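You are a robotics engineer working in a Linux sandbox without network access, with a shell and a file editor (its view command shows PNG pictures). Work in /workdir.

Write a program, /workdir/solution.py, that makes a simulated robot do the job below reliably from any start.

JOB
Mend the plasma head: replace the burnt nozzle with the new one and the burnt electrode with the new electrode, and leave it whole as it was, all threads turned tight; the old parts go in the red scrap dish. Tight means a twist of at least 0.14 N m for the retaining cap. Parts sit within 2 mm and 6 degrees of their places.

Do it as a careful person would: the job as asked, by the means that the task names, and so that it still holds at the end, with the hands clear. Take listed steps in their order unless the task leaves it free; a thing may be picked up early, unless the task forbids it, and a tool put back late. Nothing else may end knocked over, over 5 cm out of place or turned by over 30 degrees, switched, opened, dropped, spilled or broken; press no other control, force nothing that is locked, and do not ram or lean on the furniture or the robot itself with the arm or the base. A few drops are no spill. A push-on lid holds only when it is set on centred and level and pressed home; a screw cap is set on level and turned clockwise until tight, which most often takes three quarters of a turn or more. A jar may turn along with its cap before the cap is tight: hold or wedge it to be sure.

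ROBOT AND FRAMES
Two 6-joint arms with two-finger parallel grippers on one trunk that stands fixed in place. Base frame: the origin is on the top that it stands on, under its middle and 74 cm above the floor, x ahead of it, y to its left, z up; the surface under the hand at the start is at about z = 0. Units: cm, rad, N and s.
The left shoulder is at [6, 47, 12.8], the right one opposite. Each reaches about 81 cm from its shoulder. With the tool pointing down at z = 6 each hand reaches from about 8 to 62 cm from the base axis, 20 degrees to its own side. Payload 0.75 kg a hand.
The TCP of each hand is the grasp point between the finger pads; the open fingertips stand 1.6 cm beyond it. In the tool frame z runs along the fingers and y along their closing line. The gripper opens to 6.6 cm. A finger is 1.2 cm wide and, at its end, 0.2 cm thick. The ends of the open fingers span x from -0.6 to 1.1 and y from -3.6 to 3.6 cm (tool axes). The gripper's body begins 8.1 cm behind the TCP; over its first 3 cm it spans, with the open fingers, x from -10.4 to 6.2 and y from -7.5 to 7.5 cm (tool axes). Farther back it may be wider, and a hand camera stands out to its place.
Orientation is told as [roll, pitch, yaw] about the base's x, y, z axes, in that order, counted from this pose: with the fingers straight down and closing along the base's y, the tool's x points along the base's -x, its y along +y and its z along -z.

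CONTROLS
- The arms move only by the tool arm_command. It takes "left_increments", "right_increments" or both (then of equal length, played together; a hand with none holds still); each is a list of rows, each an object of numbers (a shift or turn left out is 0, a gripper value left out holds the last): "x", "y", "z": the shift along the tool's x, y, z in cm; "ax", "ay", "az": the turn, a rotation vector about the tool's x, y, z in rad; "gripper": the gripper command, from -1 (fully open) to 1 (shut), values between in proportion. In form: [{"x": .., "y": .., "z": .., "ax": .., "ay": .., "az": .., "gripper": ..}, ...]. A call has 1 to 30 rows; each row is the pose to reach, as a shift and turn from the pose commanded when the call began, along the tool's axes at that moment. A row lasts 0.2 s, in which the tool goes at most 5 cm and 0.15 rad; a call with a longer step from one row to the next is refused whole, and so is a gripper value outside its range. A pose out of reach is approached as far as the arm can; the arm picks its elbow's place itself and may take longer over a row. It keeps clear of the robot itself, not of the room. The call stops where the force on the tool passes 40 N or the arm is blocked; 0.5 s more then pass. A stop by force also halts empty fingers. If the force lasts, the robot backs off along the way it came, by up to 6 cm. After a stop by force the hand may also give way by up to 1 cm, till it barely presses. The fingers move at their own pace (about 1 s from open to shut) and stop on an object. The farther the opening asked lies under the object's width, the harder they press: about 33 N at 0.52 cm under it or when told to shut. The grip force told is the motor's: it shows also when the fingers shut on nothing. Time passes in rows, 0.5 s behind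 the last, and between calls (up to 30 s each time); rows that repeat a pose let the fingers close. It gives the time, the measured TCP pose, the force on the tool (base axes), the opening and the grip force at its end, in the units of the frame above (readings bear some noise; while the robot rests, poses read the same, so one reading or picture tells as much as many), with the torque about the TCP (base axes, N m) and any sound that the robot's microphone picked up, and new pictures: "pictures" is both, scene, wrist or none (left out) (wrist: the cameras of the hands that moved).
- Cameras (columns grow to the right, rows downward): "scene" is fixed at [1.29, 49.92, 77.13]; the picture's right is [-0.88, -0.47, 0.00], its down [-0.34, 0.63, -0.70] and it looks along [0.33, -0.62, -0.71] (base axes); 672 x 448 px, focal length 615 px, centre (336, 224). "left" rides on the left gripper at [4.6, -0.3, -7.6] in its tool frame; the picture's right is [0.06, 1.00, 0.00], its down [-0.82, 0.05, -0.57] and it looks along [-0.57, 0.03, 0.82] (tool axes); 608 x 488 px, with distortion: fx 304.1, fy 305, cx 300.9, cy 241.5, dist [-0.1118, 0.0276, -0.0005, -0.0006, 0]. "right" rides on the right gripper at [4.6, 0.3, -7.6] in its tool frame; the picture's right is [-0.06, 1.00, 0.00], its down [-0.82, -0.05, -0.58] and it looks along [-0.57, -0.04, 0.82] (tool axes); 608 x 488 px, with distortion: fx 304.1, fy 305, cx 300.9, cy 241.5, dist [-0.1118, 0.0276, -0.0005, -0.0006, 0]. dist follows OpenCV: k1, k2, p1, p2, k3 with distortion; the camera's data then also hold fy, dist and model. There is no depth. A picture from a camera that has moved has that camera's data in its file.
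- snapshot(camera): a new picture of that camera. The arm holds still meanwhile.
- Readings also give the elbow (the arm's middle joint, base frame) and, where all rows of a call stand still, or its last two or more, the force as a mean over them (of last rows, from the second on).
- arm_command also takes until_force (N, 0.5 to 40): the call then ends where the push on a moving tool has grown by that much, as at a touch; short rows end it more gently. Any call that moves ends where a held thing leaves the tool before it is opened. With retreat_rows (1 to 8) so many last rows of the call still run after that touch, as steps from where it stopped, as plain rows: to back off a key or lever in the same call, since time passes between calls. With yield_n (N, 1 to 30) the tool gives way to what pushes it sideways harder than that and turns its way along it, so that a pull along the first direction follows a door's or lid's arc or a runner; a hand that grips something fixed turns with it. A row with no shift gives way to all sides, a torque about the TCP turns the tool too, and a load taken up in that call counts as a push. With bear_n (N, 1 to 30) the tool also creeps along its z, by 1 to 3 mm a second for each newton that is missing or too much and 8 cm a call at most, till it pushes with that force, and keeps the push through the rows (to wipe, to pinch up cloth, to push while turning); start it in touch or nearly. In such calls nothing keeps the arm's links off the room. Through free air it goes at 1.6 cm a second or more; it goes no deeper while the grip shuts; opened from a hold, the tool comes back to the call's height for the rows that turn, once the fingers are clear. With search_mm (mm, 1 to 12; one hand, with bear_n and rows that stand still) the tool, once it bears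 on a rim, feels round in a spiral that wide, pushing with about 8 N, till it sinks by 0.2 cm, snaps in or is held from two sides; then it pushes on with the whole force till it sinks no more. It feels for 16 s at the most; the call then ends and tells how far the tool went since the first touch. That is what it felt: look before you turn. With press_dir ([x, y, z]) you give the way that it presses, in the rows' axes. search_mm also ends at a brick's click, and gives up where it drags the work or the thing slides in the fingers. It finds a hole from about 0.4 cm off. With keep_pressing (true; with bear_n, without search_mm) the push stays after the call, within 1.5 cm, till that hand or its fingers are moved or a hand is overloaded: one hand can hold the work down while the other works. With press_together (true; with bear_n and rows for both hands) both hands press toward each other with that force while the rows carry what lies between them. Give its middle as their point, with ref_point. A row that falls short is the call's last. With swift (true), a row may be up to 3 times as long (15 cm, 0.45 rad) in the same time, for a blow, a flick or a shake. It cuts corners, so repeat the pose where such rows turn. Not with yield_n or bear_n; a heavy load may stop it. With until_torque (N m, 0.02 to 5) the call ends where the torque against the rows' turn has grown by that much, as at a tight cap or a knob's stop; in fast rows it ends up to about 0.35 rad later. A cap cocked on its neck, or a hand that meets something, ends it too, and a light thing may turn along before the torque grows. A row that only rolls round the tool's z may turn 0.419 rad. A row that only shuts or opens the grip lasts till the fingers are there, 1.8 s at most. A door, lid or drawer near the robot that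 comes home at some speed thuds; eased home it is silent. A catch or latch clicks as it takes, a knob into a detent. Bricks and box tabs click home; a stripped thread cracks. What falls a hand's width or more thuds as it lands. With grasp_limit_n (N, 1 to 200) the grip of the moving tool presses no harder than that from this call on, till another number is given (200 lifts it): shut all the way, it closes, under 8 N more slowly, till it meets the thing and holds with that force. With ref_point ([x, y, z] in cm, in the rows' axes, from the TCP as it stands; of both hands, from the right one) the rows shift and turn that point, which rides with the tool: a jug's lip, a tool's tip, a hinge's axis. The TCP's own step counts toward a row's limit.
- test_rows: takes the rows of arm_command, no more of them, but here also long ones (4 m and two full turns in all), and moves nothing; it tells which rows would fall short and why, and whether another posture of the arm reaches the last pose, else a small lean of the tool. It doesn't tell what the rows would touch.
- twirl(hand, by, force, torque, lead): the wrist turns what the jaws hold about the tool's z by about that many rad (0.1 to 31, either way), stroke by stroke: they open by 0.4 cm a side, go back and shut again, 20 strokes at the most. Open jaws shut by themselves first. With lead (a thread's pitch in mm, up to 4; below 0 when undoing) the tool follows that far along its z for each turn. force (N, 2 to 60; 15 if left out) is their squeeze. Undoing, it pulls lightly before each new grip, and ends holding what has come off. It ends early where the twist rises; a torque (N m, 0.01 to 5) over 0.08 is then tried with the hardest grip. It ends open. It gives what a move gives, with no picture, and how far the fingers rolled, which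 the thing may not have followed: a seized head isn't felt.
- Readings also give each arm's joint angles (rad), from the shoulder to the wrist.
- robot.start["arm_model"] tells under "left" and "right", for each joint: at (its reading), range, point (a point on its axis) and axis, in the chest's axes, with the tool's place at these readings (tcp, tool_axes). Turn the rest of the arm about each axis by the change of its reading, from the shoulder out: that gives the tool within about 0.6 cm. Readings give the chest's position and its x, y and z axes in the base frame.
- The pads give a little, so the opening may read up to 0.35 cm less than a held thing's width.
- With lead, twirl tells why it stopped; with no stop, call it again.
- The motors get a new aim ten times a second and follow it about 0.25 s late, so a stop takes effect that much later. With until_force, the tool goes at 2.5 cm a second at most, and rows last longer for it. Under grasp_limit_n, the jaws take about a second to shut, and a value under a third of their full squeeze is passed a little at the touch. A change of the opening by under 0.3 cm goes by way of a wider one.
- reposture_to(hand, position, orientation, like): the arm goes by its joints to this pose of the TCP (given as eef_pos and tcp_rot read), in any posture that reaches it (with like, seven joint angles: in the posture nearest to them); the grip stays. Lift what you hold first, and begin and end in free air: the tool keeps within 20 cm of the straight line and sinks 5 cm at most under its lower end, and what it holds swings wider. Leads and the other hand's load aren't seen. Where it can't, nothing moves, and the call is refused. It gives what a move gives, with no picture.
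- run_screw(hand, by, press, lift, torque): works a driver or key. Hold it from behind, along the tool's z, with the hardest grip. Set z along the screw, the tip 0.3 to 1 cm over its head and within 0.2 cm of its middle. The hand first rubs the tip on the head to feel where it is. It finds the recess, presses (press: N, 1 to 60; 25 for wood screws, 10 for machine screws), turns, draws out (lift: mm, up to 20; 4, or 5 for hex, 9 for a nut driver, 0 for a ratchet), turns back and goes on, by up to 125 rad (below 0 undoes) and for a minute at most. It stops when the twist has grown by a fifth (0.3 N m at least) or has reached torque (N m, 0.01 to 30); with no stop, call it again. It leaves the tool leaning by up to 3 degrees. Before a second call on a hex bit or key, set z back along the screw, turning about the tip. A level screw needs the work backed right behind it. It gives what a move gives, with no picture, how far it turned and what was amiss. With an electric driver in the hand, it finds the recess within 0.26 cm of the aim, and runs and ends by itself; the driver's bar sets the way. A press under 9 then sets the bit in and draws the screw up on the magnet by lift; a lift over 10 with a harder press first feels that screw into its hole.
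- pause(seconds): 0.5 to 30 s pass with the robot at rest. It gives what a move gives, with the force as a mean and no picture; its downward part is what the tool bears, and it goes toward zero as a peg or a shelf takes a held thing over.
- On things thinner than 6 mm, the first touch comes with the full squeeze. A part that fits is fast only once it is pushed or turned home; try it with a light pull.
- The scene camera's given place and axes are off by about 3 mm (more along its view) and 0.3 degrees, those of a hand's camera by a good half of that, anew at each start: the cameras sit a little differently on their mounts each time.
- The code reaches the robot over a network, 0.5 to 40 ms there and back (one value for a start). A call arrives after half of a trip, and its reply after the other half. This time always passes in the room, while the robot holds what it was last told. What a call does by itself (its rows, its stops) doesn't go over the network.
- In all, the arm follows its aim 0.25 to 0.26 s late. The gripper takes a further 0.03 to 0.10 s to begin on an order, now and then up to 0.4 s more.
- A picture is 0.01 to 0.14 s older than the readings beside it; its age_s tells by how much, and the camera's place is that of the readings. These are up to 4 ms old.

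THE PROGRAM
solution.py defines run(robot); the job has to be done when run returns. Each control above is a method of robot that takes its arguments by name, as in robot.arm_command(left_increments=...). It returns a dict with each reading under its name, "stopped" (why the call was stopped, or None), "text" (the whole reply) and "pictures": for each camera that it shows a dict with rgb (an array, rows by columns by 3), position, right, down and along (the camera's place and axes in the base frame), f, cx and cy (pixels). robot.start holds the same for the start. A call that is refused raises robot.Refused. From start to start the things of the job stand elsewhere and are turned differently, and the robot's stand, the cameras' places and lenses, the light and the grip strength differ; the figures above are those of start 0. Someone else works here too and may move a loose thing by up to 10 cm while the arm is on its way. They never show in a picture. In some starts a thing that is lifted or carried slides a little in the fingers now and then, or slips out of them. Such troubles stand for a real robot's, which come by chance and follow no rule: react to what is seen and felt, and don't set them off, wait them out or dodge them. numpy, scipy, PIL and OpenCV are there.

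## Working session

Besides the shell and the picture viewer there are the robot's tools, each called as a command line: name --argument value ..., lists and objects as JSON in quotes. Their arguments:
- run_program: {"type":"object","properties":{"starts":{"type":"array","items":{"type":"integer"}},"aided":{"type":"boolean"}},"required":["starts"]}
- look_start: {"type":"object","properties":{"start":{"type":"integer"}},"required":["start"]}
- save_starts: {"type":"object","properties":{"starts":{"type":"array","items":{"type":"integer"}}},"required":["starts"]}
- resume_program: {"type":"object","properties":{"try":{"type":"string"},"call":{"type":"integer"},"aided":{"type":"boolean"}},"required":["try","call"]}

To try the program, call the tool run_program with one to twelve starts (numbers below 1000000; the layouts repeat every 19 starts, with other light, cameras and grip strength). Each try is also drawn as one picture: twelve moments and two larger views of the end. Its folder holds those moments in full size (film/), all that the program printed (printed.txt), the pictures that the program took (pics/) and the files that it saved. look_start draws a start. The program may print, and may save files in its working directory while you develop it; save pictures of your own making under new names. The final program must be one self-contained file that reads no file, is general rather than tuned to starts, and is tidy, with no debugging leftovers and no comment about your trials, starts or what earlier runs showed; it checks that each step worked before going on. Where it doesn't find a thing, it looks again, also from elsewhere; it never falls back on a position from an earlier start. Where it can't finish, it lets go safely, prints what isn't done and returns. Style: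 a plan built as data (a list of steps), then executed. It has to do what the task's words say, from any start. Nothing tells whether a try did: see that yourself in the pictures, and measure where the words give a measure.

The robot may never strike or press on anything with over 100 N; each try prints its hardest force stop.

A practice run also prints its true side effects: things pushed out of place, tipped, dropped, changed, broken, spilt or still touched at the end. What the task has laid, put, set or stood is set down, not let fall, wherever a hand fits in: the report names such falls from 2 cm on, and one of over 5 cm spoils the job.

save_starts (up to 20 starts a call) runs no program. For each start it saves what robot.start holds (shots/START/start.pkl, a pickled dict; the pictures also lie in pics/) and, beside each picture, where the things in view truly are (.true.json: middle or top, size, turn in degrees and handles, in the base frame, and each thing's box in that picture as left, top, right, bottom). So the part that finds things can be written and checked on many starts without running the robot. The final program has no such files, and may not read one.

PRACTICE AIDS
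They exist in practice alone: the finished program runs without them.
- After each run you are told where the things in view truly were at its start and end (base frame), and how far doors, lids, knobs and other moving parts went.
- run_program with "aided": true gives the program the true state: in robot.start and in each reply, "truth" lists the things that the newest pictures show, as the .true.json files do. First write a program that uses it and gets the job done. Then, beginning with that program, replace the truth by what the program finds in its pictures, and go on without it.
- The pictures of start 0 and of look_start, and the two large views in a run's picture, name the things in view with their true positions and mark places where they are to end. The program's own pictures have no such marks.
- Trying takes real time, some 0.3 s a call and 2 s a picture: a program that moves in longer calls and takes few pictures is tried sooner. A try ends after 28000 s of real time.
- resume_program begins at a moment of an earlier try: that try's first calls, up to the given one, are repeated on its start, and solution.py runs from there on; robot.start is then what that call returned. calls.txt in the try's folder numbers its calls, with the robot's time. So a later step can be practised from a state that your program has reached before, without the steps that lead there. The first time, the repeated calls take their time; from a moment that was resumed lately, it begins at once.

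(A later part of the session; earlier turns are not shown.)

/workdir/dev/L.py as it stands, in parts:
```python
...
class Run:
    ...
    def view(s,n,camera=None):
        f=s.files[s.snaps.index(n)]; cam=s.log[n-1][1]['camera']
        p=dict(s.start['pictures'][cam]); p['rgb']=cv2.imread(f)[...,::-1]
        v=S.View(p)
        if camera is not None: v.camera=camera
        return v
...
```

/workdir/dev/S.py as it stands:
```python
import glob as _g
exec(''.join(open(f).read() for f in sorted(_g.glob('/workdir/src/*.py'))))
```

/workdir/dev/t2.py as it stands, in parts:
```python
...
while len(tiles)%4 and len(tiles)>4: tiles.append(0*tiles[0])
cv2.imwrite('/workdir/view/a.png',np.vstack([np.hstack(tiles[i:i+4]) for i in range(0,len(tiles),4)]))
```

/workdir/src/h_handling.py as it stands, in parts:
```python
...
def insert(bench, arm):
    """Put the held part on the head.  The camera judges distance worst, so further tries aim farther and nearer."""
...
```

```bash
cd /workdir && cat src/e_finding.py src/c_parts.py
```

```text
# ------------------------------------------------------------------------------------------- finding

BENCH_X, BENCH_Y = (0.0, 50.0), (-48.0, 48.0)
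LEAST_SHARE, SURE_SHARE = 0.45, 0.7


def on_bench(point):
    return BENCH_X[0] < point[0] < BENCH_X[1] and BENCH_Y[0] < point[1] < BENCH_Y[1]


def convincing(found, least_count=40):
    return found.share > LEAST_SHARE and found.count > least_count


def blobs(view, tint):
    """The middle and the area, in pixels, of each region of that tint."""
    hue, saturation, value = np.moveaxis(view.hsv, 2, 0)
    mask = (hue - tint.hues[0]) % 360 < tint.hues[1] - tint.hues[0]
    for channel, (low, high) in ((saturation, tint.saturations), (value, tint.values)):
        mask &= (low < channel) & (channel < high)
    mask = cv2.morphologyEx(mask.astype(np.uint8), cv2.MORPH_CLOSE, np.ones((3, 3), np.uint8))
    _, _, stats, middles = cv2.connectedComponentsWithStats(mask)
    return [(middle, area) for middle, area in zip(middles[1:], stats[1:, cv2.CC_STAT_AREA]) if area >= 10]


def guesses(view, thing, obstacles, ground):
    """The poses in which the thing would make one of the blobs.  The ground tells the height of what is under it."""
    for pixel, area in blobs(view, thing.tint):
        ray = np.vstack([view.on_level(pixel, height) for height in (3, 9, 12)])
        if isinstance(thing, Part) and hidden(ray, view.camera[:3, 3], obstacles).any():
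            continue
        for rest in thing.rests:
            middle = carry(rest, thing.patch.mean(axis=0))
            spot = view.on_level(pixel, middle[2] + ground(view.on_level(pixel, middle[2])[0]))[0]
            if on_bench(spot):
                guess = shifted(rest, spot - middle)
                outline = cv2.convexHull(view.project(carry(guess, thing.patch)).astype(np.float32))
                fill = area / max(cv2.contourArea(outline), 1.0)
                if thing.least_fill < fill < 1.6:
                    yield guess


def search(view, thing, obstacles=(), ground=lambda point: 0.0):
    """The fits of a thing anywhere in a picture, the best first."""
    spread = [thing.slack, thing.slack, 0.4, 0.02, 0.02, 0.2]
    trials = shortlist(view, thing.shape, guesses(view, thing, obstacles, ground), (), thing.slack, 8)
    fits = [fit(thing.shape, guess, [(view, obstacles)], guess[:3, 3], spread, span) for guess, span in trials]
    return sorted(filter(convincing, fits), key=lambda found: -found.merit)


def room_map(view, points):
    """For a grid of points on the bench, 1 cm apart, how far the nearest thing or hidden place is."""
    pixels = view.project(points)
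    _, saturation, value = np.moveaxis(view.sample(pixels, view.hsv), 2, 0)
    plain = view.shows(pixels) & (saturation < 0.14)
    level = np.median(value[plain]) if plain.any() else 1.0
    plain &= (value > 0.62 * level) & (value < 1.25 * level)
    return cv2.distanceTransform(np.pad(plain, 1).astype(np.uint8), cv2.DIST_L2, 5)[1:-1, 1:-1]


# --------------------------------------------------------------------------------------------- parts

Tint = namedtuple("Tint", "hues saturations values")
COPPER_TINT = Tint((12, 33), (0.36, 2), (0.17, 2))
BRASS_TINT = Tint((34, 54), (0.36, 2), (0.17, 2))
RED_TINT = Tint((-14, 10), (0.33, 2), (0.17, 2))
BURNT_TINT = Tint((-30, 45), (0.08, 0.42), (0.04, 0.3))

BASE_PLATE = (7.02, 6.02, 1.38)
HEAD = Group(
    box(*BASE_PLATE[:2], 0, BASE_PLATE[2], SLATE),
    Decal(rectangle(-4.56, 4.56, -5.88, -3.96, 1.39), WHITE),
    box(3.5, 3.5, 1, 5),
    Lathe((0, 5, PLAIN), (2.5, 5, PLAIN), (2.52, 8.01, DARK), (2.52, 8.81, PLAIN), (2.5, 10, PLAIN),
          (1.87, 10.13, BRASS), (1.87, 11.12, BRASS), (1.79, 11.2, BRASS), (1.385, 11.2, PLAIN),
          (1.385, 10, PLAIN), (0, 10, PLAIN)))
HEAD_TOP = box(2.2, 2.2, 10, 16.5)
SWIRL_RING = Lathe((0.73, 10, PLAIN), (1.25, 10, PLAIN), (1.28, 11.51, RED), (1.28, 11.75, PLAIN),
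                   (1.25, 11.9, PLAIN), (1.05, 11.9, PLAIN), (1.05, 12.8, PLAIN), (0.8, 12.8, DARK / 2),
                   (0.73, 12.68, DARK / 2))
CAP = Lathe((1.85, 0, DARK), (2.45, 0, DARK), (2.45, 2.89, DARK), (2.41, 2.91, BRASS), (1.73, 4.4, BRASS),
            (1.3, 4.4, BRASS), (1.3, 3.42, PLAIN), (1.85, 2.9, DARK))
CAP_SCREWED_HOME = 10.1
DISH = Prism(rectangle(-6.1, 6.1, -6.1, 6.1, 0.1), rectangle(-6.5, 6.5, -6.5, 6.5, 2.8), RED)
DISH_FLOOR, DISH_INSIDE = 0.4, 6.1


def nozzle_shape(finish, shade):
    return Lathe((0, 0, shade), (1.08, 0, finish), (1.38, 0, finish), (1.465, 0.08, finish), (1.465, 0.96, finish),
                 (1.225, 1.04, finish), (1.225, 2.82, finish), (0.38, 4.035, finish), (0.075, 4.035, shade),
                 (0, 4.035, shade), spacing=0.1)


def electrode_shape(finish, shade, tip):
    return Lathe((0, 0, finish), (0.54, 0, finish), (0.63, 0.1, finish), (0.63, 0.53, shade), (0.63, 0.76, finish),
                 (0.63, 4.0, finish), (0.39, 4.6, finish), (0.1, 4.6, tip), (0, 4.6, tip), spacing=0.08)


def fingers_shape(opening):
    """Both fingers in the tool frame, each with the knuckle that hides its root."""
    members = []
    for side in (-1, 1):
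        def section(x0, x1, y0, y1, z):
            return rectangle(x0, x1, side * (opening / 2 + y0), side * (opening / 2 + y1), z)
        members += [Prism(section(-0.11, 0.87, -0.01, 0.2, 1.6), section(-2.33, 2.04, 0.6, 3.03, -4.5), DARK, 0.15),
                    Prism(section(-2.33, 3.2, 0.6, 4.5, -5.2), section(-2.33, 3.2, 0.6, 4.5, -6.2))]
    return Group(*members)


def rings(corners):
    return np.array([radius * heading(angle) + height * UP
                     for radius, height in corners for angle in np.arange(16) * np.pi / 8])


THREAD_PATCH = rings([(1.87, 10.1), (1.87, 11.2)])


def upright(yaws=(0,)):
    return [pose(rotation=turn(yaw * UP)) for yaw in yaws]


DISH_SIDES = upright(np.arange(4) * np.pi / 2)
DISH_WALLS = Group(*((box(0.35, 6.5, 0, 2.8), side @ pose((6.3, 0, 0))) for side in DISH_SIDES))


def lying(shape, droop):
    """The poses of a turned part on its side, with its tip that far down."""
    side = pose(rotation=turn([0, np.pi / 2 + droop, 0]))
    side[2, 3] = -carry(side, rings(shape.corners))[:, 2].min()
    return [spin @ side for spin in upright(np.arange(24) * np.pi / 12)]


class Thing:
    """Something on the bench.  The patch outlines its tinted region; the rests are the ways it can stand."""

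    def __init__(self, name, shape, tint, patch, rests, slack, least_fill):
        self.name, self.shape, self.tint, self.patch, self.rests = name, shape, tint, np.array(patch), rests
        self.slack, self.least_fill = slack, least_fill
        self.place = None

    @property
    def position(self):
        return self.place[:3, 3]


class Part(Thing):
    """A piece of the head.  Its foot goes in by way of the stops, which are heights in free air, and the pushes,
    where the head guides it, and ends at the seat.  The pinch is the height on the part at which it is held.
    The righting is the tool's lean to take it off its side, and that to leave it on its foot."""

    def __init__(self, name, shape, tint, patch, stops, pushes, seat, pinch, width, squeeze, righting, droop=0.0):
        super().__init__(name, shape, tint, rings(patch), upright(), slack=1.0, least_fill=0.4)
        self.stops, self.pushes, self.seat = stops, pushes, seat
        self.usual_pinch, self.usual_width, self.squeeze = pinch, width, squeeze
        self.righting, self.droop = righting, droop
        self.was_dropped, self.fumbles = False, 0

    @property
    def endwise(self):
        """Whether to take it by its ends, as on every other try at a part that lies against something."""
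        return self.fumbles % 2 == 1 and self.is_lying

    @property
    def pinch(self):
        return self.shape.height / 2 if self.endwise else self.usual_pinch

    @property
    def width(self):
        return self.shape.height if self.endwise else self.usual_width

    @property
    def middle(self):
        return carry(self.place, self.shape.height / 2 * UP)

    @property
    def is_burnt(self):
        return self.tint is BURNT_TINT

    @property
    def is_hollow(self):
        return self.shape.radius > 1

    @property
    def is_lying(self):
        return tilt_of(self.place) > 1

    def may_have_fallen(self):
        self.rests = upright() + lying(self.shape, self.droop)


def nozzle(name, finish, tint):
    shape = nozzle_shape(finish, DARK if finish is COPPER else finish)
    return Part(name, shape, tint, shape.corners, stops=(15.6, 13.9, 13.2), pushes=(12.45, 11.85), seat=11.9,
                pinch=1.8, width=2.5, squeeze=15, righting=(-0.62, 0.8), droop=0.128)


def electrode(name, finish, tint, pinch):
    shape = electrode_shape(finish, *((DARK, PLAIN) if finish is COPPER else (finish, finish)))
    return Part(name, shape, tint, shape.corners, stops=(14.0, 13.2), pushes=(12.3, 11.4, 10.8), seat=10.0,
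                pinch=pinch, width=1.3, squeeze=15, righting=(-0.6, 0.97))


def retaining_cap():
    return Part("retaining cap", CAP, BRASS_TINT, CAP.corners[3:5], stops=(16.9, 14.6, 13.3),
                pushes=(12.0, 11.1, 10.5), seat=10.55, pinch=1.4, width=4.9, squeeze=20, righting=(-0.65, 0.7))


def plasma_head():
    return Thing("plasma head", HEAD, BRASS_TINT, THREAD_PATCH, upright(np.arange(24) * np.pi / 12), slack=2.0,
                 least_fill=0.15)


def scrap_dish():
    return Thing("scrap dish", DISH, RED_TINT, rectangle(-6.5, 6.5, -6.5, 6.5, 2.8) + rectangle(-6, 6, -6, 6, 0),
                 upright(np.arange(8) * np.pi / 16), slack=4.5, least_fill=0.25)
```

```bash
cd /workdir && cat dev/L.py dev/pics.py; sed -n 392,403p runs/031_start62/trace.txt | cut -c1-160; sed -n 461,469p runs/031_start71/trace.txt | cut -c1-160; sed -n 452,456p runs/031_start61/trace.txt | cut -c1-160
```

```text
import sys, pickle, glob, json, cv2, numpy as np
sys.path.insert(0,'/workdir/dev')
import S
np.set_printoptions(suppress=True,linewidth=250,precision=2)
class Run:
    def __init__(s,name):
        s.name=name; s.start,s.log,s.fits=pickle.load(open(f'/workdir/runs/{name}/log.pkl','rb'))
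        s.snaps=[n for n,(nm,k,o) in enumerate(s.log,1) if nm=='snapshot']
        s.files=[f for f in sorted(glob.glob(f'/workdir/runs/{name}/pics/*.png'),key=lambda f:int(f.split('/')[-1].split('_')[0])) if not f.split('/')[-1].startswith('000')]
    def view(s,n,camera=None):
        f=s.files[s.snaps.index(n)]; cam=s.log[n-1][1]['camera']
        p=dict(s.start['pictures'][cam]); p['rgb']=cv2.imread(f)[...,::-1]
        v=S.View(p)
        if camera is not None: v.camera=camera
        return v
    def truth(s,n): return {t['name']:t for t in s.log[n-1][2].get('truth',[]) if 'centre' in t}
# pics.py out run:call run:call ...   (full pictures side by side)
import sys, pickle, glob, cv2, numpy as np
tiles=[]
for a in sys.argv[2:]:
    run,n=a.split(':'); n=int(n)
    start,log,fits=pickle.load(open(f'runs/{run}/log.pkl','rb'))
    snaps=[i for i,(name,k,o) in enumerate(log,1) if name=='snapshot']
    files=[f for f in sorted(glob.glob(f'runs/{run}/pics/*.png'),key=lambda f:int(f.split('/')[-1].split('_')[0])) if not f.split('/')[-1].startswith('000')]
    im=cv2.imread(files[snaps.index(n)]); t=np.zeros((488,672,3),np.uint8); t[:im.shape[0],:im.shape[1]]=im
    mine=[f for f in fits or [] if f[0]==n and len(f[2])]
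    for f in mine[-1:]:
        for p in f[2][::2]: t[int(round(p[1])),int(round(p[0]))]=(0,255,0)
    cv2.putText(t,a,(5,20),0,.6,(0,0,255),2); tiles.append(t)
if len(tiles)%2 and len(tiles)>1: tiles.append(0*tiles[0])
cv2.imwrite(f'view/{sys.argv[1]}.png',np.vstack([np.hstack(tiles[i:i+2]) for i in range(0,len(tiles),2)]))
247 t329 l n2 move<set_down<scrap<_drop [24.96 19.65  2.6 ] F [0.3, 1.4, 13.0] Tz 0.1 w 1.2
248 t330 l n3 release<let_go<set_down<scrap [24.91 19.79  2.32] F [1.4, 0.5, -1.9] Tz 0.03 w 2.61
249 t331 l n4 move<let_go<set_down<scrap [24.95 19.66  5.38] F [-0.1, 0.6, -6.8] Tz -0.04 w 2.61
250 snapshot left bn[26.9,15.2,1.7]/96 be[25.0,19.1,1.0]/90
      fit see_loose<scrap<_drop 0.24/33 at [26.7  16.99  1.08] tilt 87.0 moved [-0.12 -0.12  0.02]
>> Trying to drop burnt electrode: the burnt electrode is not where it was.
251 t333 l n3 release<withdraw<recover<carry_out [25.   19.64  5.46] F [-0.7, 2.6, -1.5] Tz 0.02 w 4.6
252 t334 l n5 move<withdraw<recover<carry_out [25.01 19.57  9.35] F [0.5, -0.1, -6.8] Tz -0.04 w 4.6
253 t336 l n6 move<travel<stand_off<_look_round [24.7  20.25 22.6 ] F [-5.5, 7.6, -5.4] Tz 0.03 w 6.6
254 snapshot left 
      spot burnt electrode none TRUE ([25.0, 19.1, 1.0], 90, -180.0) 0.0s
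255 t337 l n4 move<travel<stand_off<_look_round [31.18 22.93 22.76] F [-7.2, 5.8, -6.2] Tz 0.03 w 6.6
269 t369 l n3 release<withdraw<recover<carry_out [27.77 28.26 18.17] F [-0.6, -0.4, -1.3] Tz 0.06 w 4.3
270 t371 l n4 move<withdraw<recover<carry_out [27.78 28.23 22.32] F [0.4, 0.7, -6.1] Tz -0.03 w 4.3
271 t372 l n4 move<travel<stand_off<_look_round [23.24 31.99 22.88] F [6.5, -4.9, 3.1] Tz -0.01 w 6.58
272 snapshot left bn[27.1,24.1,1.7]/96 be[27.8,26.7,1.1]/90
      spot burnt electrode none TRUE ([27.8, 26.7, 1.1], 90, -137.0) 0.0s
273 t374 l n8 move<travel<stand_off<_look_round [17.47 23.21 23.06] F [-2.7, 5.8, -4.5] Tz 0.04 w 6.58
274 snapshot left 
      spot burnt electrode none TRUE ([27.8, 26.7, 1.1], 90, -137.0) 0.0s
275 t377 l n12 move<travel<stand_off<_look_round [32.61 37.22 23.1 ] F [-8.6, 1.4, -3.3] Tz 0.0 w 6.58
271 t401 r n4 move<withdraw<recover<carry_out [ 38.5  -22.64  12.45] F [-0.3, -0.1, -6.4] Tz 0.01 w 4.61
272 t407 r n23 move<travel<stand_off<_look_round [ 36.32 -28.32  22.9 ] F [10.1, 6.4, 3.4] Tz 0.02 w 6.61
273 snapshot right 
      spot burnt electrode none TRUE ([31.8, 26.1, 1.0], 90, -21.0) 0.0s
274 t409 r n7 move<travel<stand_off<_look_round [ 31.16 -22.77  22.89] F [-6.0, -6.7, -3.9] Tz 0.02 w 6.61
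```

```bash
cd /workdir && cat src/d_vision.py
```

```text
# -------------------------------------------------------------------------------------------- vision

class View:
    """One picture with its camera."""

    def __init__(self, picture):
        rgb = np.asarray(picture["rgb"])[..., :3].astype(np.float32)
        axes = np.array([picture["right"], picture["down"], picture["along"]], float).T
        self.camera = pose(picture["position"], squared(axes))
        self.focal = np.array([picture["f"], picture.get("fy", picture["f"])], float)
        self.centre = np.array([picture["cx"], picture["cy"]], float)
        self.lens = np.array(picture.get("dist", np.zeros(5)), float)
        self.size = np.array(rgb.shape[1::-1])
        rgb = cv2.GaussianBlur(rgb * (170 / self._grey(rgb)), (0, 0), 0.7)
        glow = rgb.max(axis=2) + 5 * np.maximum(rgb[..., 0] - 1.22 * rgb[..., 1], 0)
        self.colours = np.dstack([rgb, (rgb @ ORANGE_MIXES.T).min(axis=2), glow]).astype(np.float32)
        self.smooth = cv2.GaussianBlur(self.colours, (0, 0), 1.5)
        self.hsv = cv2.cvtColor(rgb / 255, cv2.COLOR_RGB2HSV)

    @staticmethod
    def _grey(rgb):
        pixels = rgb[::4, ::4].reshape(-1, 3) + 1
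        top, low = pixels.max(axis=1), pixels.min(axis=1)
        pale = (low > 0.72 * top) & (top < 250) & (top > 0.6 * np.percentile(top, 90))
        return np.median(pixels[pale] if pale.sum() > 50 else pixels, axis=0)

    def project(self, points):
        local = carry(inverse(self.camera), points)
        depth = np.maximum(local[..., 2], 0.5)
        x, y = np.clip(local[..., 0] / depth, -2, 2), np.clip(local[..., 1] / depth, -2, 2)
        k1, k2, p1, p2, k3 = self.lens
        r2 = x * x + y * y
        radial = 1 + r2 * (k1 + r2 * (k2 + r2 * k3))
        return np.stack([x * radial + 2 * p1 * x * y + p2 * (r2 + 2 * x * x),
                         y * radial + 2 * p2 * x * y + p1 * (r2 + 2 * y * y)], axis=-1) * self.focal + self.centre

    def rays(self, pixels):
        flat = (np.asarray(pixels, float).reshape(-1, 1, 2) - self.centre) / self.focal
        flat = cv2.undistortPoints(flat, np.eye(3), self.lens).reshape(-1, 2)
        return unit(np.c_[flat, np.ones(len(flat))] @ self.camera[:3, :3].T)

    def on_level(self, pixels, height):
        rays, eye = self.rays(pixels), self.camera[:3, 3]
        return eye + rays * ((height - eye[2]) / np.minimum(rays[:, 2], -1e-3))[:, None]

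    def scale_at(self, point):
        """Pixels to the cm."""
        return self.focal[0] / max(carry(inverse(self.camera), point)[2], 1.0)

    def shows(self, pixels, margin=3):
        return ((pixels > margin) & (pixels < self.size - 1 - margin)).all(axis=-1)

    def sample(self, pixels, image=None):
        return cv2.remap(self.colours if image is None else image, pixels.astype(np.float32), None,
                         cv2.INTER_LINEAR, borderMode=cv2.BORDER_REPLICATE)


STEPS_FROM_POINT = np.r_[0.12, 0.25, 0.4, 0.6, np.arange(0.85, 14, 0.4)]
STEPS_FROM_EYE = np.arange(3, 12, 0.5)
Marks = namedtuple("Marks", "pixels normals finish slopes")


class Fit(namedtuple("Fit", "place count total")):
    """A fitted pose, with how many of the marks that should show lie on edges."""

    @property
    def share(self):
        return self.count / max(self.total, 1)

    @property
    def merit(self):
        return self.count - 0.7 * (self.total - self.count)


def hidden(points, eye, obstacles):
    reach = np.linalg.norm(eye - points, axis=1)[:, None]
    steps = np.c_[np.minimum(STEPS_FROM_POINT, reach - 1.0), np.maximum(reach - STEPS_FROM_EYE, 1.0)]
    path = points[:, None] + unit(eye - points)[:, None] * steps[..., None]
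    blocked = np.zeros(len(points), bool)
    for shape, place in obstacles:
        blocked |= shape.holds(carry(inverse(place), path)).any(axis=1)
    return blocked


def marks_of(view, shape, place, pivot, obstacles):
    """Where the shape's edges should show, and how they move with a shift and a turn about the pivot."""
    eye = view.camera[:3, 3]
    edges = placed(shape.edges(carry(inverse(place), eye)), place)
    pixels = view.project(edges.points)
    keep = view.shows(pixels)
    keep[keep] = ~hidden(edges.points[keep], eye, [(shape, place), *obstacles])
    edges, pixels = Edges(*(field[keep] for field in edges)), pixels[keep]
    moves = np.stack([(view.project(edges.points + 1e-3 * axis) - pixels) / 1e-3 for axis in np.eye(3)], axis=2)
    along = unit(np.einsum("nij,nj->ni", moves, edges.along))
    normals = along[:, ::-1] * [-1, 1]
    normals *= np.sign(np.einsum("ni,nij,nj->n", normals, moves, edges.inward))[:, None]
    slopes = np.einsum("ni,nij->nj", normals, moves)
    return Marks(pixels, normals, edges.finish, np.c_[slopes, np.cross(edges.points - pivot, slopes)])


def edge_offsets(view, marks, width):
    """For each mark, the offset along its normal to the likeliest edge, and that edge's weight."""
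    steps = np.arange(-np.ceil(2.5 * width) - 2, np.ceil(2.5 * width) + 2.1, 0.5)
    along = marks.normals[:, ::-1] * [-1, 1]
    line = marks.pixels[:, None] + marks.normals[:, None] * steps[:, None]
    colours = sum(view.sample(line + side * along[:, None]) for side in (-1, 0, 1)) / 3
    profile = np.einsum("nsc,nc->ns", colours, marks.finish)
    rise = (profile[:, 3:] - profile[:, :-3]) / 1.5
    left, middle, right = rise[:, :-2], rise[:, 1:-1], rise[:, 2:]
    where = steps[2:-3] + 0.25 + 0.25 * (left - right) / np.minimum(left - 2 * middle + right, -1e-6)
    strength = np.where((middle >= left) & (middle > right), np.clip((middle - 2) / 10, 0, None), 0)
    score = np.sqrt(strength) * np.exp(-0.5 * np.minimum((where / width) ** 2, 60))
    rows, best = np.arange(len(score)), score.argmax(axis=1)
    weight = np.minimum(strength[rows, best], 1)
    return np.where(weight > 0, where[rows, best], 0), weight


def best_shifts(view, marks, span, count):
    """The shifts in the picture, within the span, that lay most marks on edges, each with its score."""
    smooth = view.smooth
    pick = slice(None, None, max(1, len(marks.pixels) // 150))
    pixels, normals, finish = marks.pixels[pick], marks.normals[pick], marks.finish[pick]
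    steps = np.arange(-span, span + 1, 2.0)
    grid = np.stack(np.meshgrid(steps, steps), axis=-1).reshape(-1, 2)
    spots = pixels[:, None] + grid
    rise = view.sample(spots + 1.5 * normals[:, None], smooth) - view.sample(spots - 1.5 * normals[:, None], smooth)
    score = np.tanh(np.einsum("nsc,nc->ns", rise, finish) / 20).clip(-0.2, 1).mean(axis=0)
    score *= 1 - 0.15 * np.sum(grid ** 2, axis=1) / span ** 2
    table = score.reshape(len(steps), -1).astype(np.float32)
    peaks = np.flatnonzero(table >= cv2.dilate(table, np.ones((5, 5), np.uint8)))
    return [(score[peak], grid[peak]) for peak in peaks[np.argsort(-score[peaks])[:count]]]


def shortlist(view, shape, guesses, obstacles, slack, count):
    """The guesses whose outlines best meet edges once shifted by up to the slack, each with that span in pixels."""
    trials = []
    for guess in guesses:
        marks = marks_of(view, shape, guess, guess[:3, 3], obstacles)
        if len(marks.pixels) > 20:
            span = min(4 + slack * view.scale_at(guess[:3, 3]), 50)
            trials.append((best_shifts(view, marks, span, 1)[0][0], guess, span))
    return [trial[1:] for trial in sorted(trials, key=lambda trial: -trial[0])[:count]]


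def refine(shape, start, guess, sights, pivot, information, widths):
    """Pull a shape onto the edges in the pictures, held back towards the guess by the information."""
    place = start
    for width in widths:
        centre = carry(place @ inverse(guess), pivot)
        rows = []
        for view, obstacles in sights:
            marks = marks_of(view, shape, place, centre, obstacles)
            if len(marks.pixels):
                rows.append((marks.slopes, *edge_offsets(view, marks, width)))
        if not rows:
            return Fit(guess, 0, 0)
        slopes, offsets, weights = (np.concatenate(column) for column in zip(*rows))
        so_far = np.r_[centre - pivot, turn_of(place[:3, :3] @ guess[:3, :3].T)]
        step = np.zeros(6)
        for scale in (1.2 * width, 0.7 * width, 0.5 * width):
            trust = weights / (1 + ((offsets - slopes @ step) / scale) ** 2) ** 2 / (1.5 * width) ** 2
            normal = slopes.T @ (slopes * trust[:, None]) + information
            step = np.linalg.solve(normal, slopes.T @ (trust * offsets) - information @ so_far)
        place = shifted(turned_about(place, step[3:], centre), step[:3])
    agreeing = (np.abs(offsets - slopes @ step) < 1.0) & (weights > 0.15)
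    return Fit(place, int(agreeing.sum()), len(agreeing))


def fit(shape, guess, sights, pivot, spread, span=0, frame=np.eye(3)):
    """Fit a shape to pictures, each given with the obstacles that may hide it.  The spread tells how far
    the guess may be off, as three shifts and three turns about the pivot, along the axes of the frame."""
    axes = np.kron(np.eye(2), frame)
    information = axes @ np.diag(1 / np.square(spread)) @ axes.T
    starts = [guess]
    view, obstacles = sights[0]
    marks = marks_of(view, shape, guess, pivot, obstacles)
    if span and len(marks.pixels) > 10:
        normal = marks.slopes.T @ marks.slopes + 10 * information
        steps = [np.linalg.solve(normal, marks.slopes.T @ (marks.normals @ shift))
                 for _, shift in best_shifts(view, marks, span, 3)]
        starts = [shifted(turned_about(guess, step[3:], pivot), step[:3]) for step in steps]
        starts.insert(1, guess)
    best = None
    for start in starts:
        result = refine(shape, start, guess, sights, pivot, information, (5, 4, 3, 2, 1.4, 1, 1))
        if best is None or result.merit > best.merit:
            best = result
        if best.share > 0.7:
            break
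    return best
```

```bash
cd /workdir && cat > /tmp/bl.py <<'E'
import sys; sys.path.insert(0,'/workdir/dev')
from L import *
tiles=[]
for a in sys.argv[1:]:
    run,n=a.split(':'); n=int(n); r=Run(run); v=r.view(n)
    rgb=cv2.imread(r.files[r.snaps.index(n)])
    hue,sat,val=np.moveaxis(v.hsv,2,0); t=S.BURNT_TINT
    mask=((hue-t.hues[0])%360<t.hues[1]-t.hues[0])&(sat>t.saturations[0])&(sat<t.saturations[1])&(val>t.values[0])&(val<t.values[1])
    m=rgb.copy(); m[mask]=(0,255,0)
    ys,xs=np.nonzero(((hue<10)|(hue>346))&(sat>.45)&(val>.2)); cx,cy=int(np.median(xs)),int(np.median(ys))
    x0,y0=np.clip(cx-110,0,388),np.clip(cy-110,0,268)
    tiles.append(np.vstack([cv2.resize(i[y0:y0+220,x0:x0+220],None,fx=2,fy=2,interpolation=cv2.INTER_CUBIC) for i in (rgb,m)]))
cv2.imwrite('view/a.png',np.hstack(tiles))
E
python3 /tmp/bl.py 031_start62:254 031_start71:272 031_start61:246 2>&1 | tail -3; sed -n 412,416p runs/031_start61/trace.txt | cut -c1-120; sed -n 570,578p runs/031_start61/trace.txt | cut -c1-120
```

```text
    f=s.files[s.snaps.index(n)]; cam=s.log[n-1][1]['camera']
              ~~~~~~~~~~~~~^^^
ValueError: 246 is not in list
245 t334 l n3 release<withdraw<recover<carry_out [31.78 26.02 15.68] F [-2.2, 2.8, -4.1] Tz -0.06 w 4.31
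246 t336 l n4 move<withdraw<recover<carry_out [31.72 26.07 19.7 ] F [-0.4, 0.2, -6.0] Tz -0.04 w 4.31
247 t338 l n10 move<travel<stand_off<_look_round [26.29 27.86 22.83] F [-5.7, 5.9, -6.0] Tz 0.03 w 6.59
248 snapshot left bn[34.0,25.8,2.4]/0 be[31.8,26.1,1.0]/90
      spot burnt electrode 0.72/58 middle [ 38.9  -24.01   0.72] axis [-0.33  0.94 -0.  ] TRUE ([31.8, 26.1, 1.0], 90, -
350 t559 l n11 move<travel<stand_off<_look_round [27.74 27.56 22.88] F [6.2, -4.2, 1.9] Tz 0.0 w 6.59
351 snapshot left be[31.8,26.0,1.1]/90
      spot burnt electrode none TRUE ([31.8, 26.0, 1.1], 90, -21.0) 0.0s
352 t561 l n4 move<travel<stand_off<_look_round [31.32 22.86 22.92] F [-6.8, 6.7, -5.8] Tz 0.04 w 6.59
353 snapshot left 
      spot burnt electrode none TRUE ([31.8, 26.0, 1.1], 90, -21.0) 0.2s
354 t563 l n9 move<travel<stand_off<_look_round [32.39 37.46 22.86] F [8.9, -4.4, 3.0] Tz 0.0 w 6.59
355 snapshot left 
      spot burnt electrode 0.88/121 middle [31.8  26.09  1.07] axis [ 0.35  0.94 -0.  ] TRUE ([31.8, 26.0, 1.1], 90, -21
```

```bash
cd /workdir && python3 /tmp/bl.py 031_start62:254 031_start71:272 031_start61:248 2>&1 | tail -3
```

```text
(no output)
```

View /workdir/view/a.png

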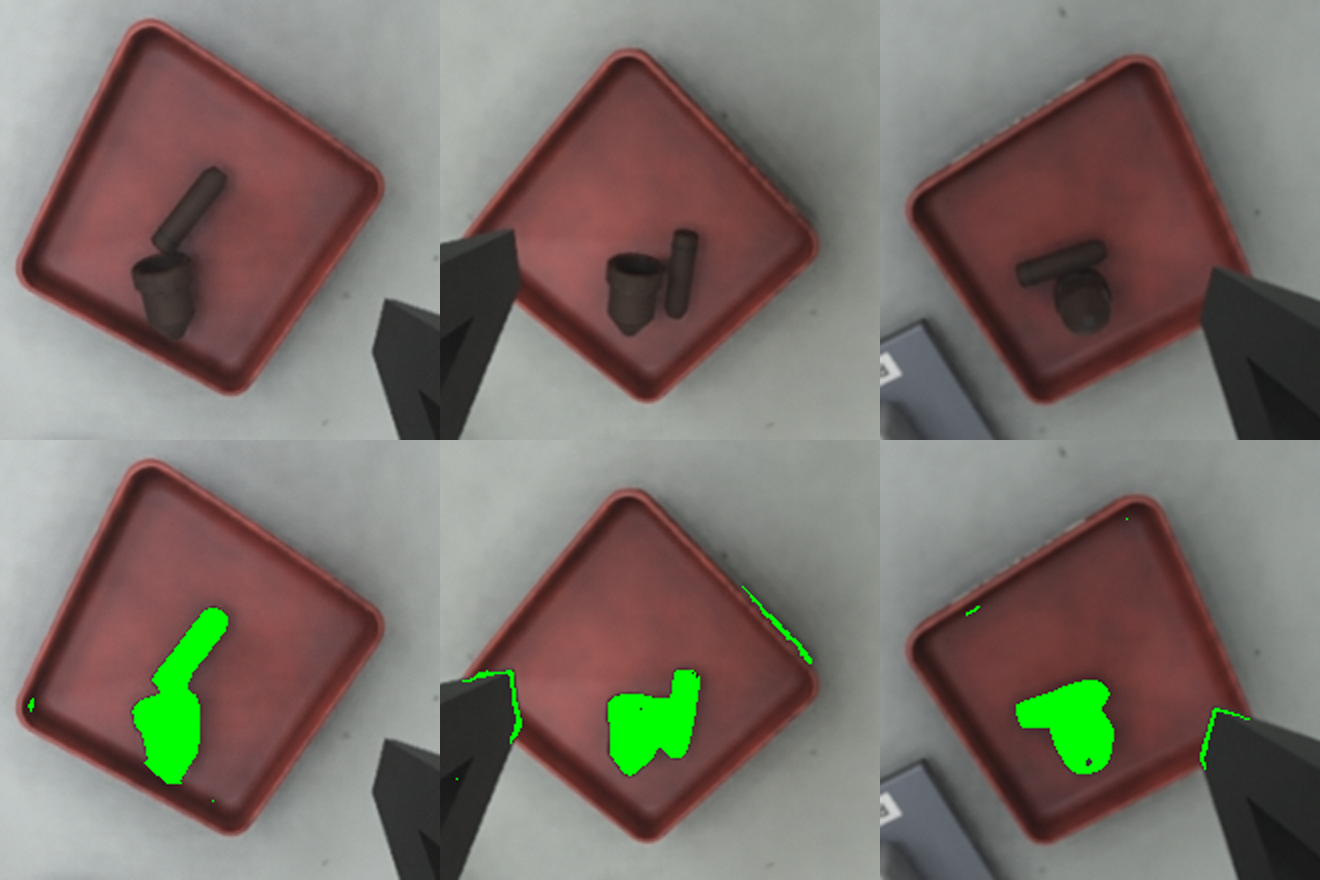

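```bash
cd /workdir && ls runs/031_start61 runs/028_start62 | head -30; cat runs/031_start61/printed.txt | tail -20; grep -l "slipped" runs/0*/printed.txt | wc -l; grep -h "burnt.*slipped\|slipped.*burnt" runs/02[0-8]*/printed.txt | sort | uniq -c; grep -l "burnt.*slipped" runs/02[0-8]*/printed.txt
```

```text
runs/028_start62:
calls.txt
film
film.png
log.pkl
pics
printed.txt
solution.py
trace.txt

runs/031_start61:
calls.txt
film
film.png
log.pkl
pics
printed.txt
solution.py
trace.txt
Trying to drop burnt nozzle: the burnt nozzle DROPPED.
Trying to drop burnt nozzle: the burnt nozzle DROPPED.
Trying to drop burnt nozzle: the burnt nozzle DROPPED.
Trying to drop burnt electrode: the burnt electrode DROPPED.
Trying to drop burnt electrode: the burnt electrode DROPPED.
Trying to drop burnt electrode: the burnt electrode is not where it was.
Trying to drop burnt electrode: the burnt electrode cannot be got at.
Trying to drop burnt electrode: the burnt electrode has slipped out of the fingers.
Trying to drop burnt electrode: the burnt electrode cannot be got at.
Trying to drop burnt electrode: the burnt electrode DROPPED.
Trying to drop burnt electrode: the burnt electrode is not where it was.
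Trying to drop burnt electrode: the burnt electrode is not where it was.
Trying to drop burnt electrode: the burnt electrode is not where it was.
Trying to drop burnt electrode: the burnt electrode is not where it was.
The head is mended.
23
      4 Trying to put the burnt electrode in the dish: the burnt electrode has slipped out of the fingers.
      2 Trying to put the burnt nozzle in the dish: the burnt nozzle has slipped out of the fingers.
runs/020_start26/printed.txt
runs/020_start38/printed.txt
runs/020_start39/printed.txt
runs/028_start61/printed.txt
runs/028_start65/printed.txt
```

```bash
cd /workdir && cat src/f_arm.py
```

```text
# ---------------------------------------------------------------------------------------------- arms

PINCH = np.array([0.35, 0.0, 1.3])
WIDE_OPEN = 6.6
TRAVEL_HEIGHT = 22.0
FAST, SLOW, CREEP = 3.5, 1.0, 0.25
STRAIGHT_ELBOW, ELBOW_BEND = 0.2, np.array([0, -0.16, 0.3, 0, -0.14, 0])
# How far a joint's command has to lie beyond it before it moves, backwards and forwards.  For the shoulder, which
# bears the arm, this grows with each cm that the wrist is out.
JOINT_LAG = np.array([[-2.5, 0, -13, -2, -4.5, -3], [2.5, 7, 0, 2, 2.5, 3]]) / 1000
LAG_PER_CM = np.array([[0, -0.93, 0, 0, 0, 0], [0, -0.24, 0, 0, 0, 0]]) / 1000


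class Trouble(Exception):
    """A step did not work out."""


class Stuck(Trouble):
    """A part does not move as it should."""


class Missing(Trouble):
    """A thing is not where it was thought to be."""

    def __init__(self, thing, how="is not where it was"):
        super().__init__(f"the {thing.name} {how}")
        self.thing = thing


class Fumbled(Missing):
    """The fingers do not get round a part."""


class Arm:
    """One arm with its hand and camera.  Its poses are the true ones as far as they are known: the skew and the
    lift, found by looking at the upright head, make up for what the readings get wrong."""

    def __init__(self, robot, side):
        self.robot, self.side = robot, side
        start = robot.start
        model = start["arm_model"][side]
        chest = pose(start["chest position"], squared(np.transpose(start["chest axes"])))
        self.joints = [index for index, (low, high) in enumerate(model["range"]) if high > low]
        self.zero = np.array(model["at"])[self.joints]
        self.range = np.array(model["range"])[self.joints]
        self.range[2, 0] = STRAIGHT_ELBOW + 0.02
        self.points = carry(chest, np.array(model["point"])[self.joints])
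        self.axes = unit(np.array(model["axis"])[self.joints]) @ chest[:3, :3].T
        self.tip = chest @ pose(model["tcp"], squared(np.transpose(model["tool_axes"])))
        self.shoulder = self.points[1]
        self.skew, self.lift, self.levelled = np.eye(3), 0.0, False
        self.learnt_lag = np.zeros((2, 6))
        self.held = self.grip = None
        self.aim, self.aim_is_exact = self._take(start), False
        view = View(start["pictures"][side])
        self.mount, self.mount_merit = inverse(self.aim) @ view.camera, 0.0
        self.calibrate_camera(view)

    # Kinematics

    def _chain(self, angles, true):
        rotation, shift, axes, points = np.eye(3), np.zeros(3), [], []
        for axis, point, change in zip(self.axes, self.points, angles - self.zero):
            axes.append(rotation @ axis)
            points.append(rotation @ point + shift)
            wrist, step = rotation, turn(axis * change)
            rotation, shift = rotation @ step, shift + rotation @ (point - step @ point)
        tool = pose(shift, rotation) @ self.tip
        slopes = np.vstack([np.cross(axes, tool[:3, 3] - points).T, np.transpose(axes)])
        if true:
            tool = pose(tool[:3, 3] + self.lift * UP, wrist @ self.skew @ wrist.T @ tool[:3, :3])
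        return tool, slopes, wrist

    def _solve(self, goal, angles, true=True):
        for _ in range(40):
            tool, slopes, _ = self._chain(angles, true)
            error = np.r_[goal[:3, 3] - tool[:3, 3], turn_of(goal[:3, :3] @ tool[:3, :3].T)]
            if np.abs(error * [1, 1, 1, 20, 20, 20]).max() < 2e-3:
                return angles
            step = np.linalg.lstsq(slopes, error, rcond=1e-5)[0]
            angles = np.clip(angles + step / max(1, np.abs(step).max() / 0.4), *self.range.T)
        return None

    def reaches(self, goal, least_bend=0.5):
        """Whether the arm reaches a pose with its elbow and wrist well bent."""
        wrist = goal[:3, 3] - 20 * goal[:3, 2]
        if not 20 < np.linalg.norm(wrist - self.shoulder) < 62:
            return False
        swing = (bearing(self.shoulder, wrist) - bearing(self.shoulder, self.points[4])) * self.axes[0, 2]
        angles = self._solve(goal, np.array([self.zero[0] + swing, 0.2, 1.4, 0.0, 1.4, 0.0]))
        return (angles is not None and angles[2] > least_bend and 0.4 < angles[4] < 2.1
                and abs(angles[3]) < 1.3 and abs(angles[5]) < 2.8)

    @property
    def tool(self):
        return self._chain(self.angles, True)[0]

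    def true_up(self, rotation, lift):
        """Take in that the tool is truly turned by so much more, and so much higher, than was thought."""
        wrist = self._chain(self.angles, False)[2]
        self.skew = wrist.T @ rotation @ wrist @ self.skew
        self.lift += lift
        self.levelled = True

    # Readings

    def _take(self, reply):
        def reading(name):
            return np.array(reply[f"{self.side}_{name}"], float)
        read = pose(reading("eef_pos"), Rotation.from_euler("xyz", reading("tcp_rot")).as_matrix() @ TOOL_DOWN)
        told = reading("joint angles")[self.joints]
        solved = self._solve(read, told, true=False)
        self.angles = told if solved is None else solved
        self.opening = float(reading("gripper_width"))
        self.upthrust = float(reading("wrist_force")[2])
        return read

    def look(self):
        view = View(self.robot.snapshot(camera=self.side)["pictures"][self.side])
        view.camera = self.tool @ self.mount
        return view

    def fingers(self):
        return fingers_shape(self.opening), self.tool

    def calibrate_camera(self, view):
        """Find the camera's place on the hand from where the open fingers show."""
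        shape, tool = self.fingers()
        found = fit(shape, tool, [(view, ())], view.camera[:3, 3], [0.2] * 3 + [0.002] * 3, span=16)
        if found.merit > self.mount_merit:
            self.mount, self.mount_merit = inverse(found.place) @ view.camera, found.merit

    # Moves

    def _send(self, aims, opening=None, **options):
        """Command a list of poses, as the readings count them.  Tells why the arm stopped short, if it did."""
        for first in range(0, len(aims), 30):
            rows = []
            for aim in aims[first:first + 30]:
                step = inverse(self.aim) @ aim
                numbers = np.r_[step[:3, 3], turn_of(step[:3, :3])].round(5)
                rows.append(dict(zip(("x", "y", "z", "ax", "ay", "az"), numbers.tolist())))
                if opening is not None:
                    rows[-1]["gripper"] = 1 - 2 * opening / WIDE_OPEN
            try:
                reply = self.robot.arm_command(**{f"{self.side}_increments": rows}, **options)
            except self.robot.Refused as refusal:
                raise Trouble(f"the {self.side} arm refused a move: {refusal}") from refusal
            read, stopped = self._take(reply), reply["stopped"]
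            self.aim = read if stopped else aim
            self.aim_is_exact &= not stopped
            if self.held and (self.opening < 0.4 * self.held.width or "left the tool" in (stopped or "")):
                self._lose(aims[:first + 30])
            if stopped:
                return stopped
        return None

    def _lose(self, aims):
        """The held part is gone.  It left about five rows before the arm came to rest."""
        part, reached = self.held, np.argmin([np.linalg.norm((aim - self.tool)[:3, 3]) for aim in aims])
        part.place, part.was_dropped, part.fumbles = aims[max(reached - 5, 0)] @ self.grip, True, 0
        self.held = self.grip = None
        raise Missing(part, "has slipped out of the fingers")

    def _lead(self, path):
        """The commands that take the tool along a path, each joint's running ahead by its lag; with the joints'
        last angles and the ways they last went."""
        angles = anchor = self.angles
        way, aims = np.zeros(6), [self.aim]
        for tool in path:
            last, angles = angles, self._solve(tool, angles)
            if angles is None and tool is not path[-1]:
                angles = self._solve(self.within_reach(tool), last)
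            if angles is None:
                raise Trouble(f"the {self.side} arm cannot reach that far")
            going = np.abs(angles - anchor) > 0.0006
            way, anchor = np.where(going, np.sign(angles - anchor), way), np.where(going, angles, anchor)
            aims += stepped(aims[-1], self._command(angles, way), 4.8, 0.145)
        return aims[1:], angles, way

    def _command(self, angles, way=0):
        """The command that brings the joints to these angles from the given sides, or with none rests them there."""
        tool = self._chain(angles, False)[0]
        back, forth = JOINT_LAG + LAG_PER_CM * apart(carry(tool, -20 * UP), self.shoulder) + self.learnt_lag
        return self._chain(angles + (back + forth) / 2 + way * (forth - back) / 2, False)[0]

    def _fix_aim(self):
        """Rows count from the last command, which is not told at the start or after a stop: give a known one.
        This also bends an arm that is stretched straight."""
        angles = self.angles + ELBOW_BEND * (self.angles[2] < STRAIGHT_ELBOW + 0.08)
        aim = self._command(angles)
        with suppress(self.robot.Refused):
            self._take(self.robot.reposture_to(
                hand=self.side, position=aim[:3, 3].tolist(), like=np.insert(angles, 2, 0.0).tolist(),
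                orientation=Rotation.from_matrix(aim[:3, :3] @ TOOL_DOWN).as_euler("xyz").tolist()))
            self.aim, self.aim_is_exact = aim, True

    def move(self, *goals, step=SLOW, free=True, opening=None):
        """Go along straight lines, so many cm a row.  Slow moves in free air teach the lags."""
        if free and not self.aim_is_exact:
            self._fix_aim()
        start, path = self.tool, []
        for goal in goals:
            leg = stepped(start, goal, step, 0.03 * step)
            if len(leg) > 2 and step > SLOW:
                leg[-1:] = [between(leg[-2], goal, share) for share in (0.6, 0.9, 1)]
            path += leg
            start = goal
        aims, angles, way = self._lead(path)
        stopped = self._send(aims, opening)
        if stopped:
            raise Trouble(f"the {self.side} arm was stopped: {stopped}")
        if free and step <= SLOW:
            self.learnt_lag += 0.2 * (angles - self.angles) * np.array([way < 0, way > 0])
            self.learnt_lag = np.clip(self.learnt_lag, -0.008, 0.008)

    def settle(self, goal, point=PINCH, sideways=0.07, height=0.15):
        """Move in free air until that point of the tool is where it is asked to be."""
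        for _ in range(4):
            self.move(goal)
            error = carry(self.tool, point) - carry(goal, point)
            if np.hypot(error[0], error[1]) < sideways and abs(error[2]) < height:
                break

    def within_reach(self, tool, least_bend=0.5):
        """The same place with the least lean away from the shoulder, or else turn, that lets the arm reach it."""
        towards = bearing(self.shoulder, tool[:3, 3])
        sideways, easy = np.cross(heading(towards), UP), pose(tool[:3, 3], tool_rotation(towards, 0.6))
        options = [turned_about(tool, lean * sideways, carry(tool, PINCH)) for lean in np.arange(0, 0.8, 0.05)]
        return next((option for option in options + stepped(tool, easy, 1, 0.1)
                     if self.reaches(option, least_bend)), tool)

    def travel(self, goal, opening=None):
        """Go to a pose, over the top of everything unless it is near.  A wide turn goes by the wrist's middle."""
        start = self.tool
        angle = angle_between(start, goal)
        if apart(goal[:3, 3], start[:3, 3]) > 4 or angle > 0.7:
            stations = [self.within_reach(raised(end, TRAVEL_HEIGHT)) for end in (start, goal)]
        else:
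            stations = [self.within_reach(raised(goal, start[2, 3]))] if goal[2, 3] < start[2, 3] - 1 else []
        if angle > 1.0:
            halfway = between(*stations, 0.5)[:3, 3]
            stations.insert(1, self.within_reach(pose(halfway, tool_rotation(bearing(self.shoulder, halfway), 0)), 0.9))
        self.move(*stations, goal, step=FAST, opening=opening)

    def stand_off(self, point, lean):
        """Go to where the camera has a wide view of that point of the bench."""
        towards = bearing(self.shoulder, point)
        place = point * [1, 1, 0] - max(4.0, apart(self.shoulder, point) - 57) * heading(towards) + 23 * UP
        self.travel(self.within_reach(pose(place, tool_rotation(towards, lean))), None if self.held else WIDE_OPEN)

    def go_home(self):
        outward = np.sign(self.shoulder[1])
        home = pose(self.shoulder * [1, 1, 0] + [26, -2 * outward, 26], tool_rotation(-0.4 * outward, 0))
        if apart(home[:3, 3], self.tool[:3, 3]) > 3:
            self.travel(home, None if self.held else WIDE_OPEN)

    def withdraw(self):
        """Draw the hand gently up from whatever it is at.  Only a held part comes along."""
        if self.tool[2, 3] < TRAVEL_HEIGHT:
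            if not self.held:
                self.release(self.opening + 2)
            self.move(self.within_reach(shifted(self.tool, 4 * UP)), free=False)

    def shut(self, squeeze):
        self._send([self._command(self.angles)] * 5, 0.0, grasp_limit_n=squeeze)

    def release(self, opening):
        self.held = self.grip = None
        self._send([self._command(self.angles)] * 3, min(opening, WIDE_OPEN))

    def spin(self, angle, step, sink, **options):
        """Roll the hand about its own axis, clockwise as seen from the wrist, while it sinks by so much."""
        aims = [self.aim @ pose(share * sink * UP, turn(share * angle * UP)) for share in shares(angle, step)]
        return self._send(aims, **options)

    def orbit(self, centre, angle, step, sink, **options):
        """Swing the hand about an upright axis, anticlockwise as seen from above, while it sinks by so much."""
        path = [shifted(turned_about(self.tool, share * angle * UP, centre), -share * sink * UP)
                for share in shares(angle, step)]
        return self._send(self._lead(path)[0], **options)
```

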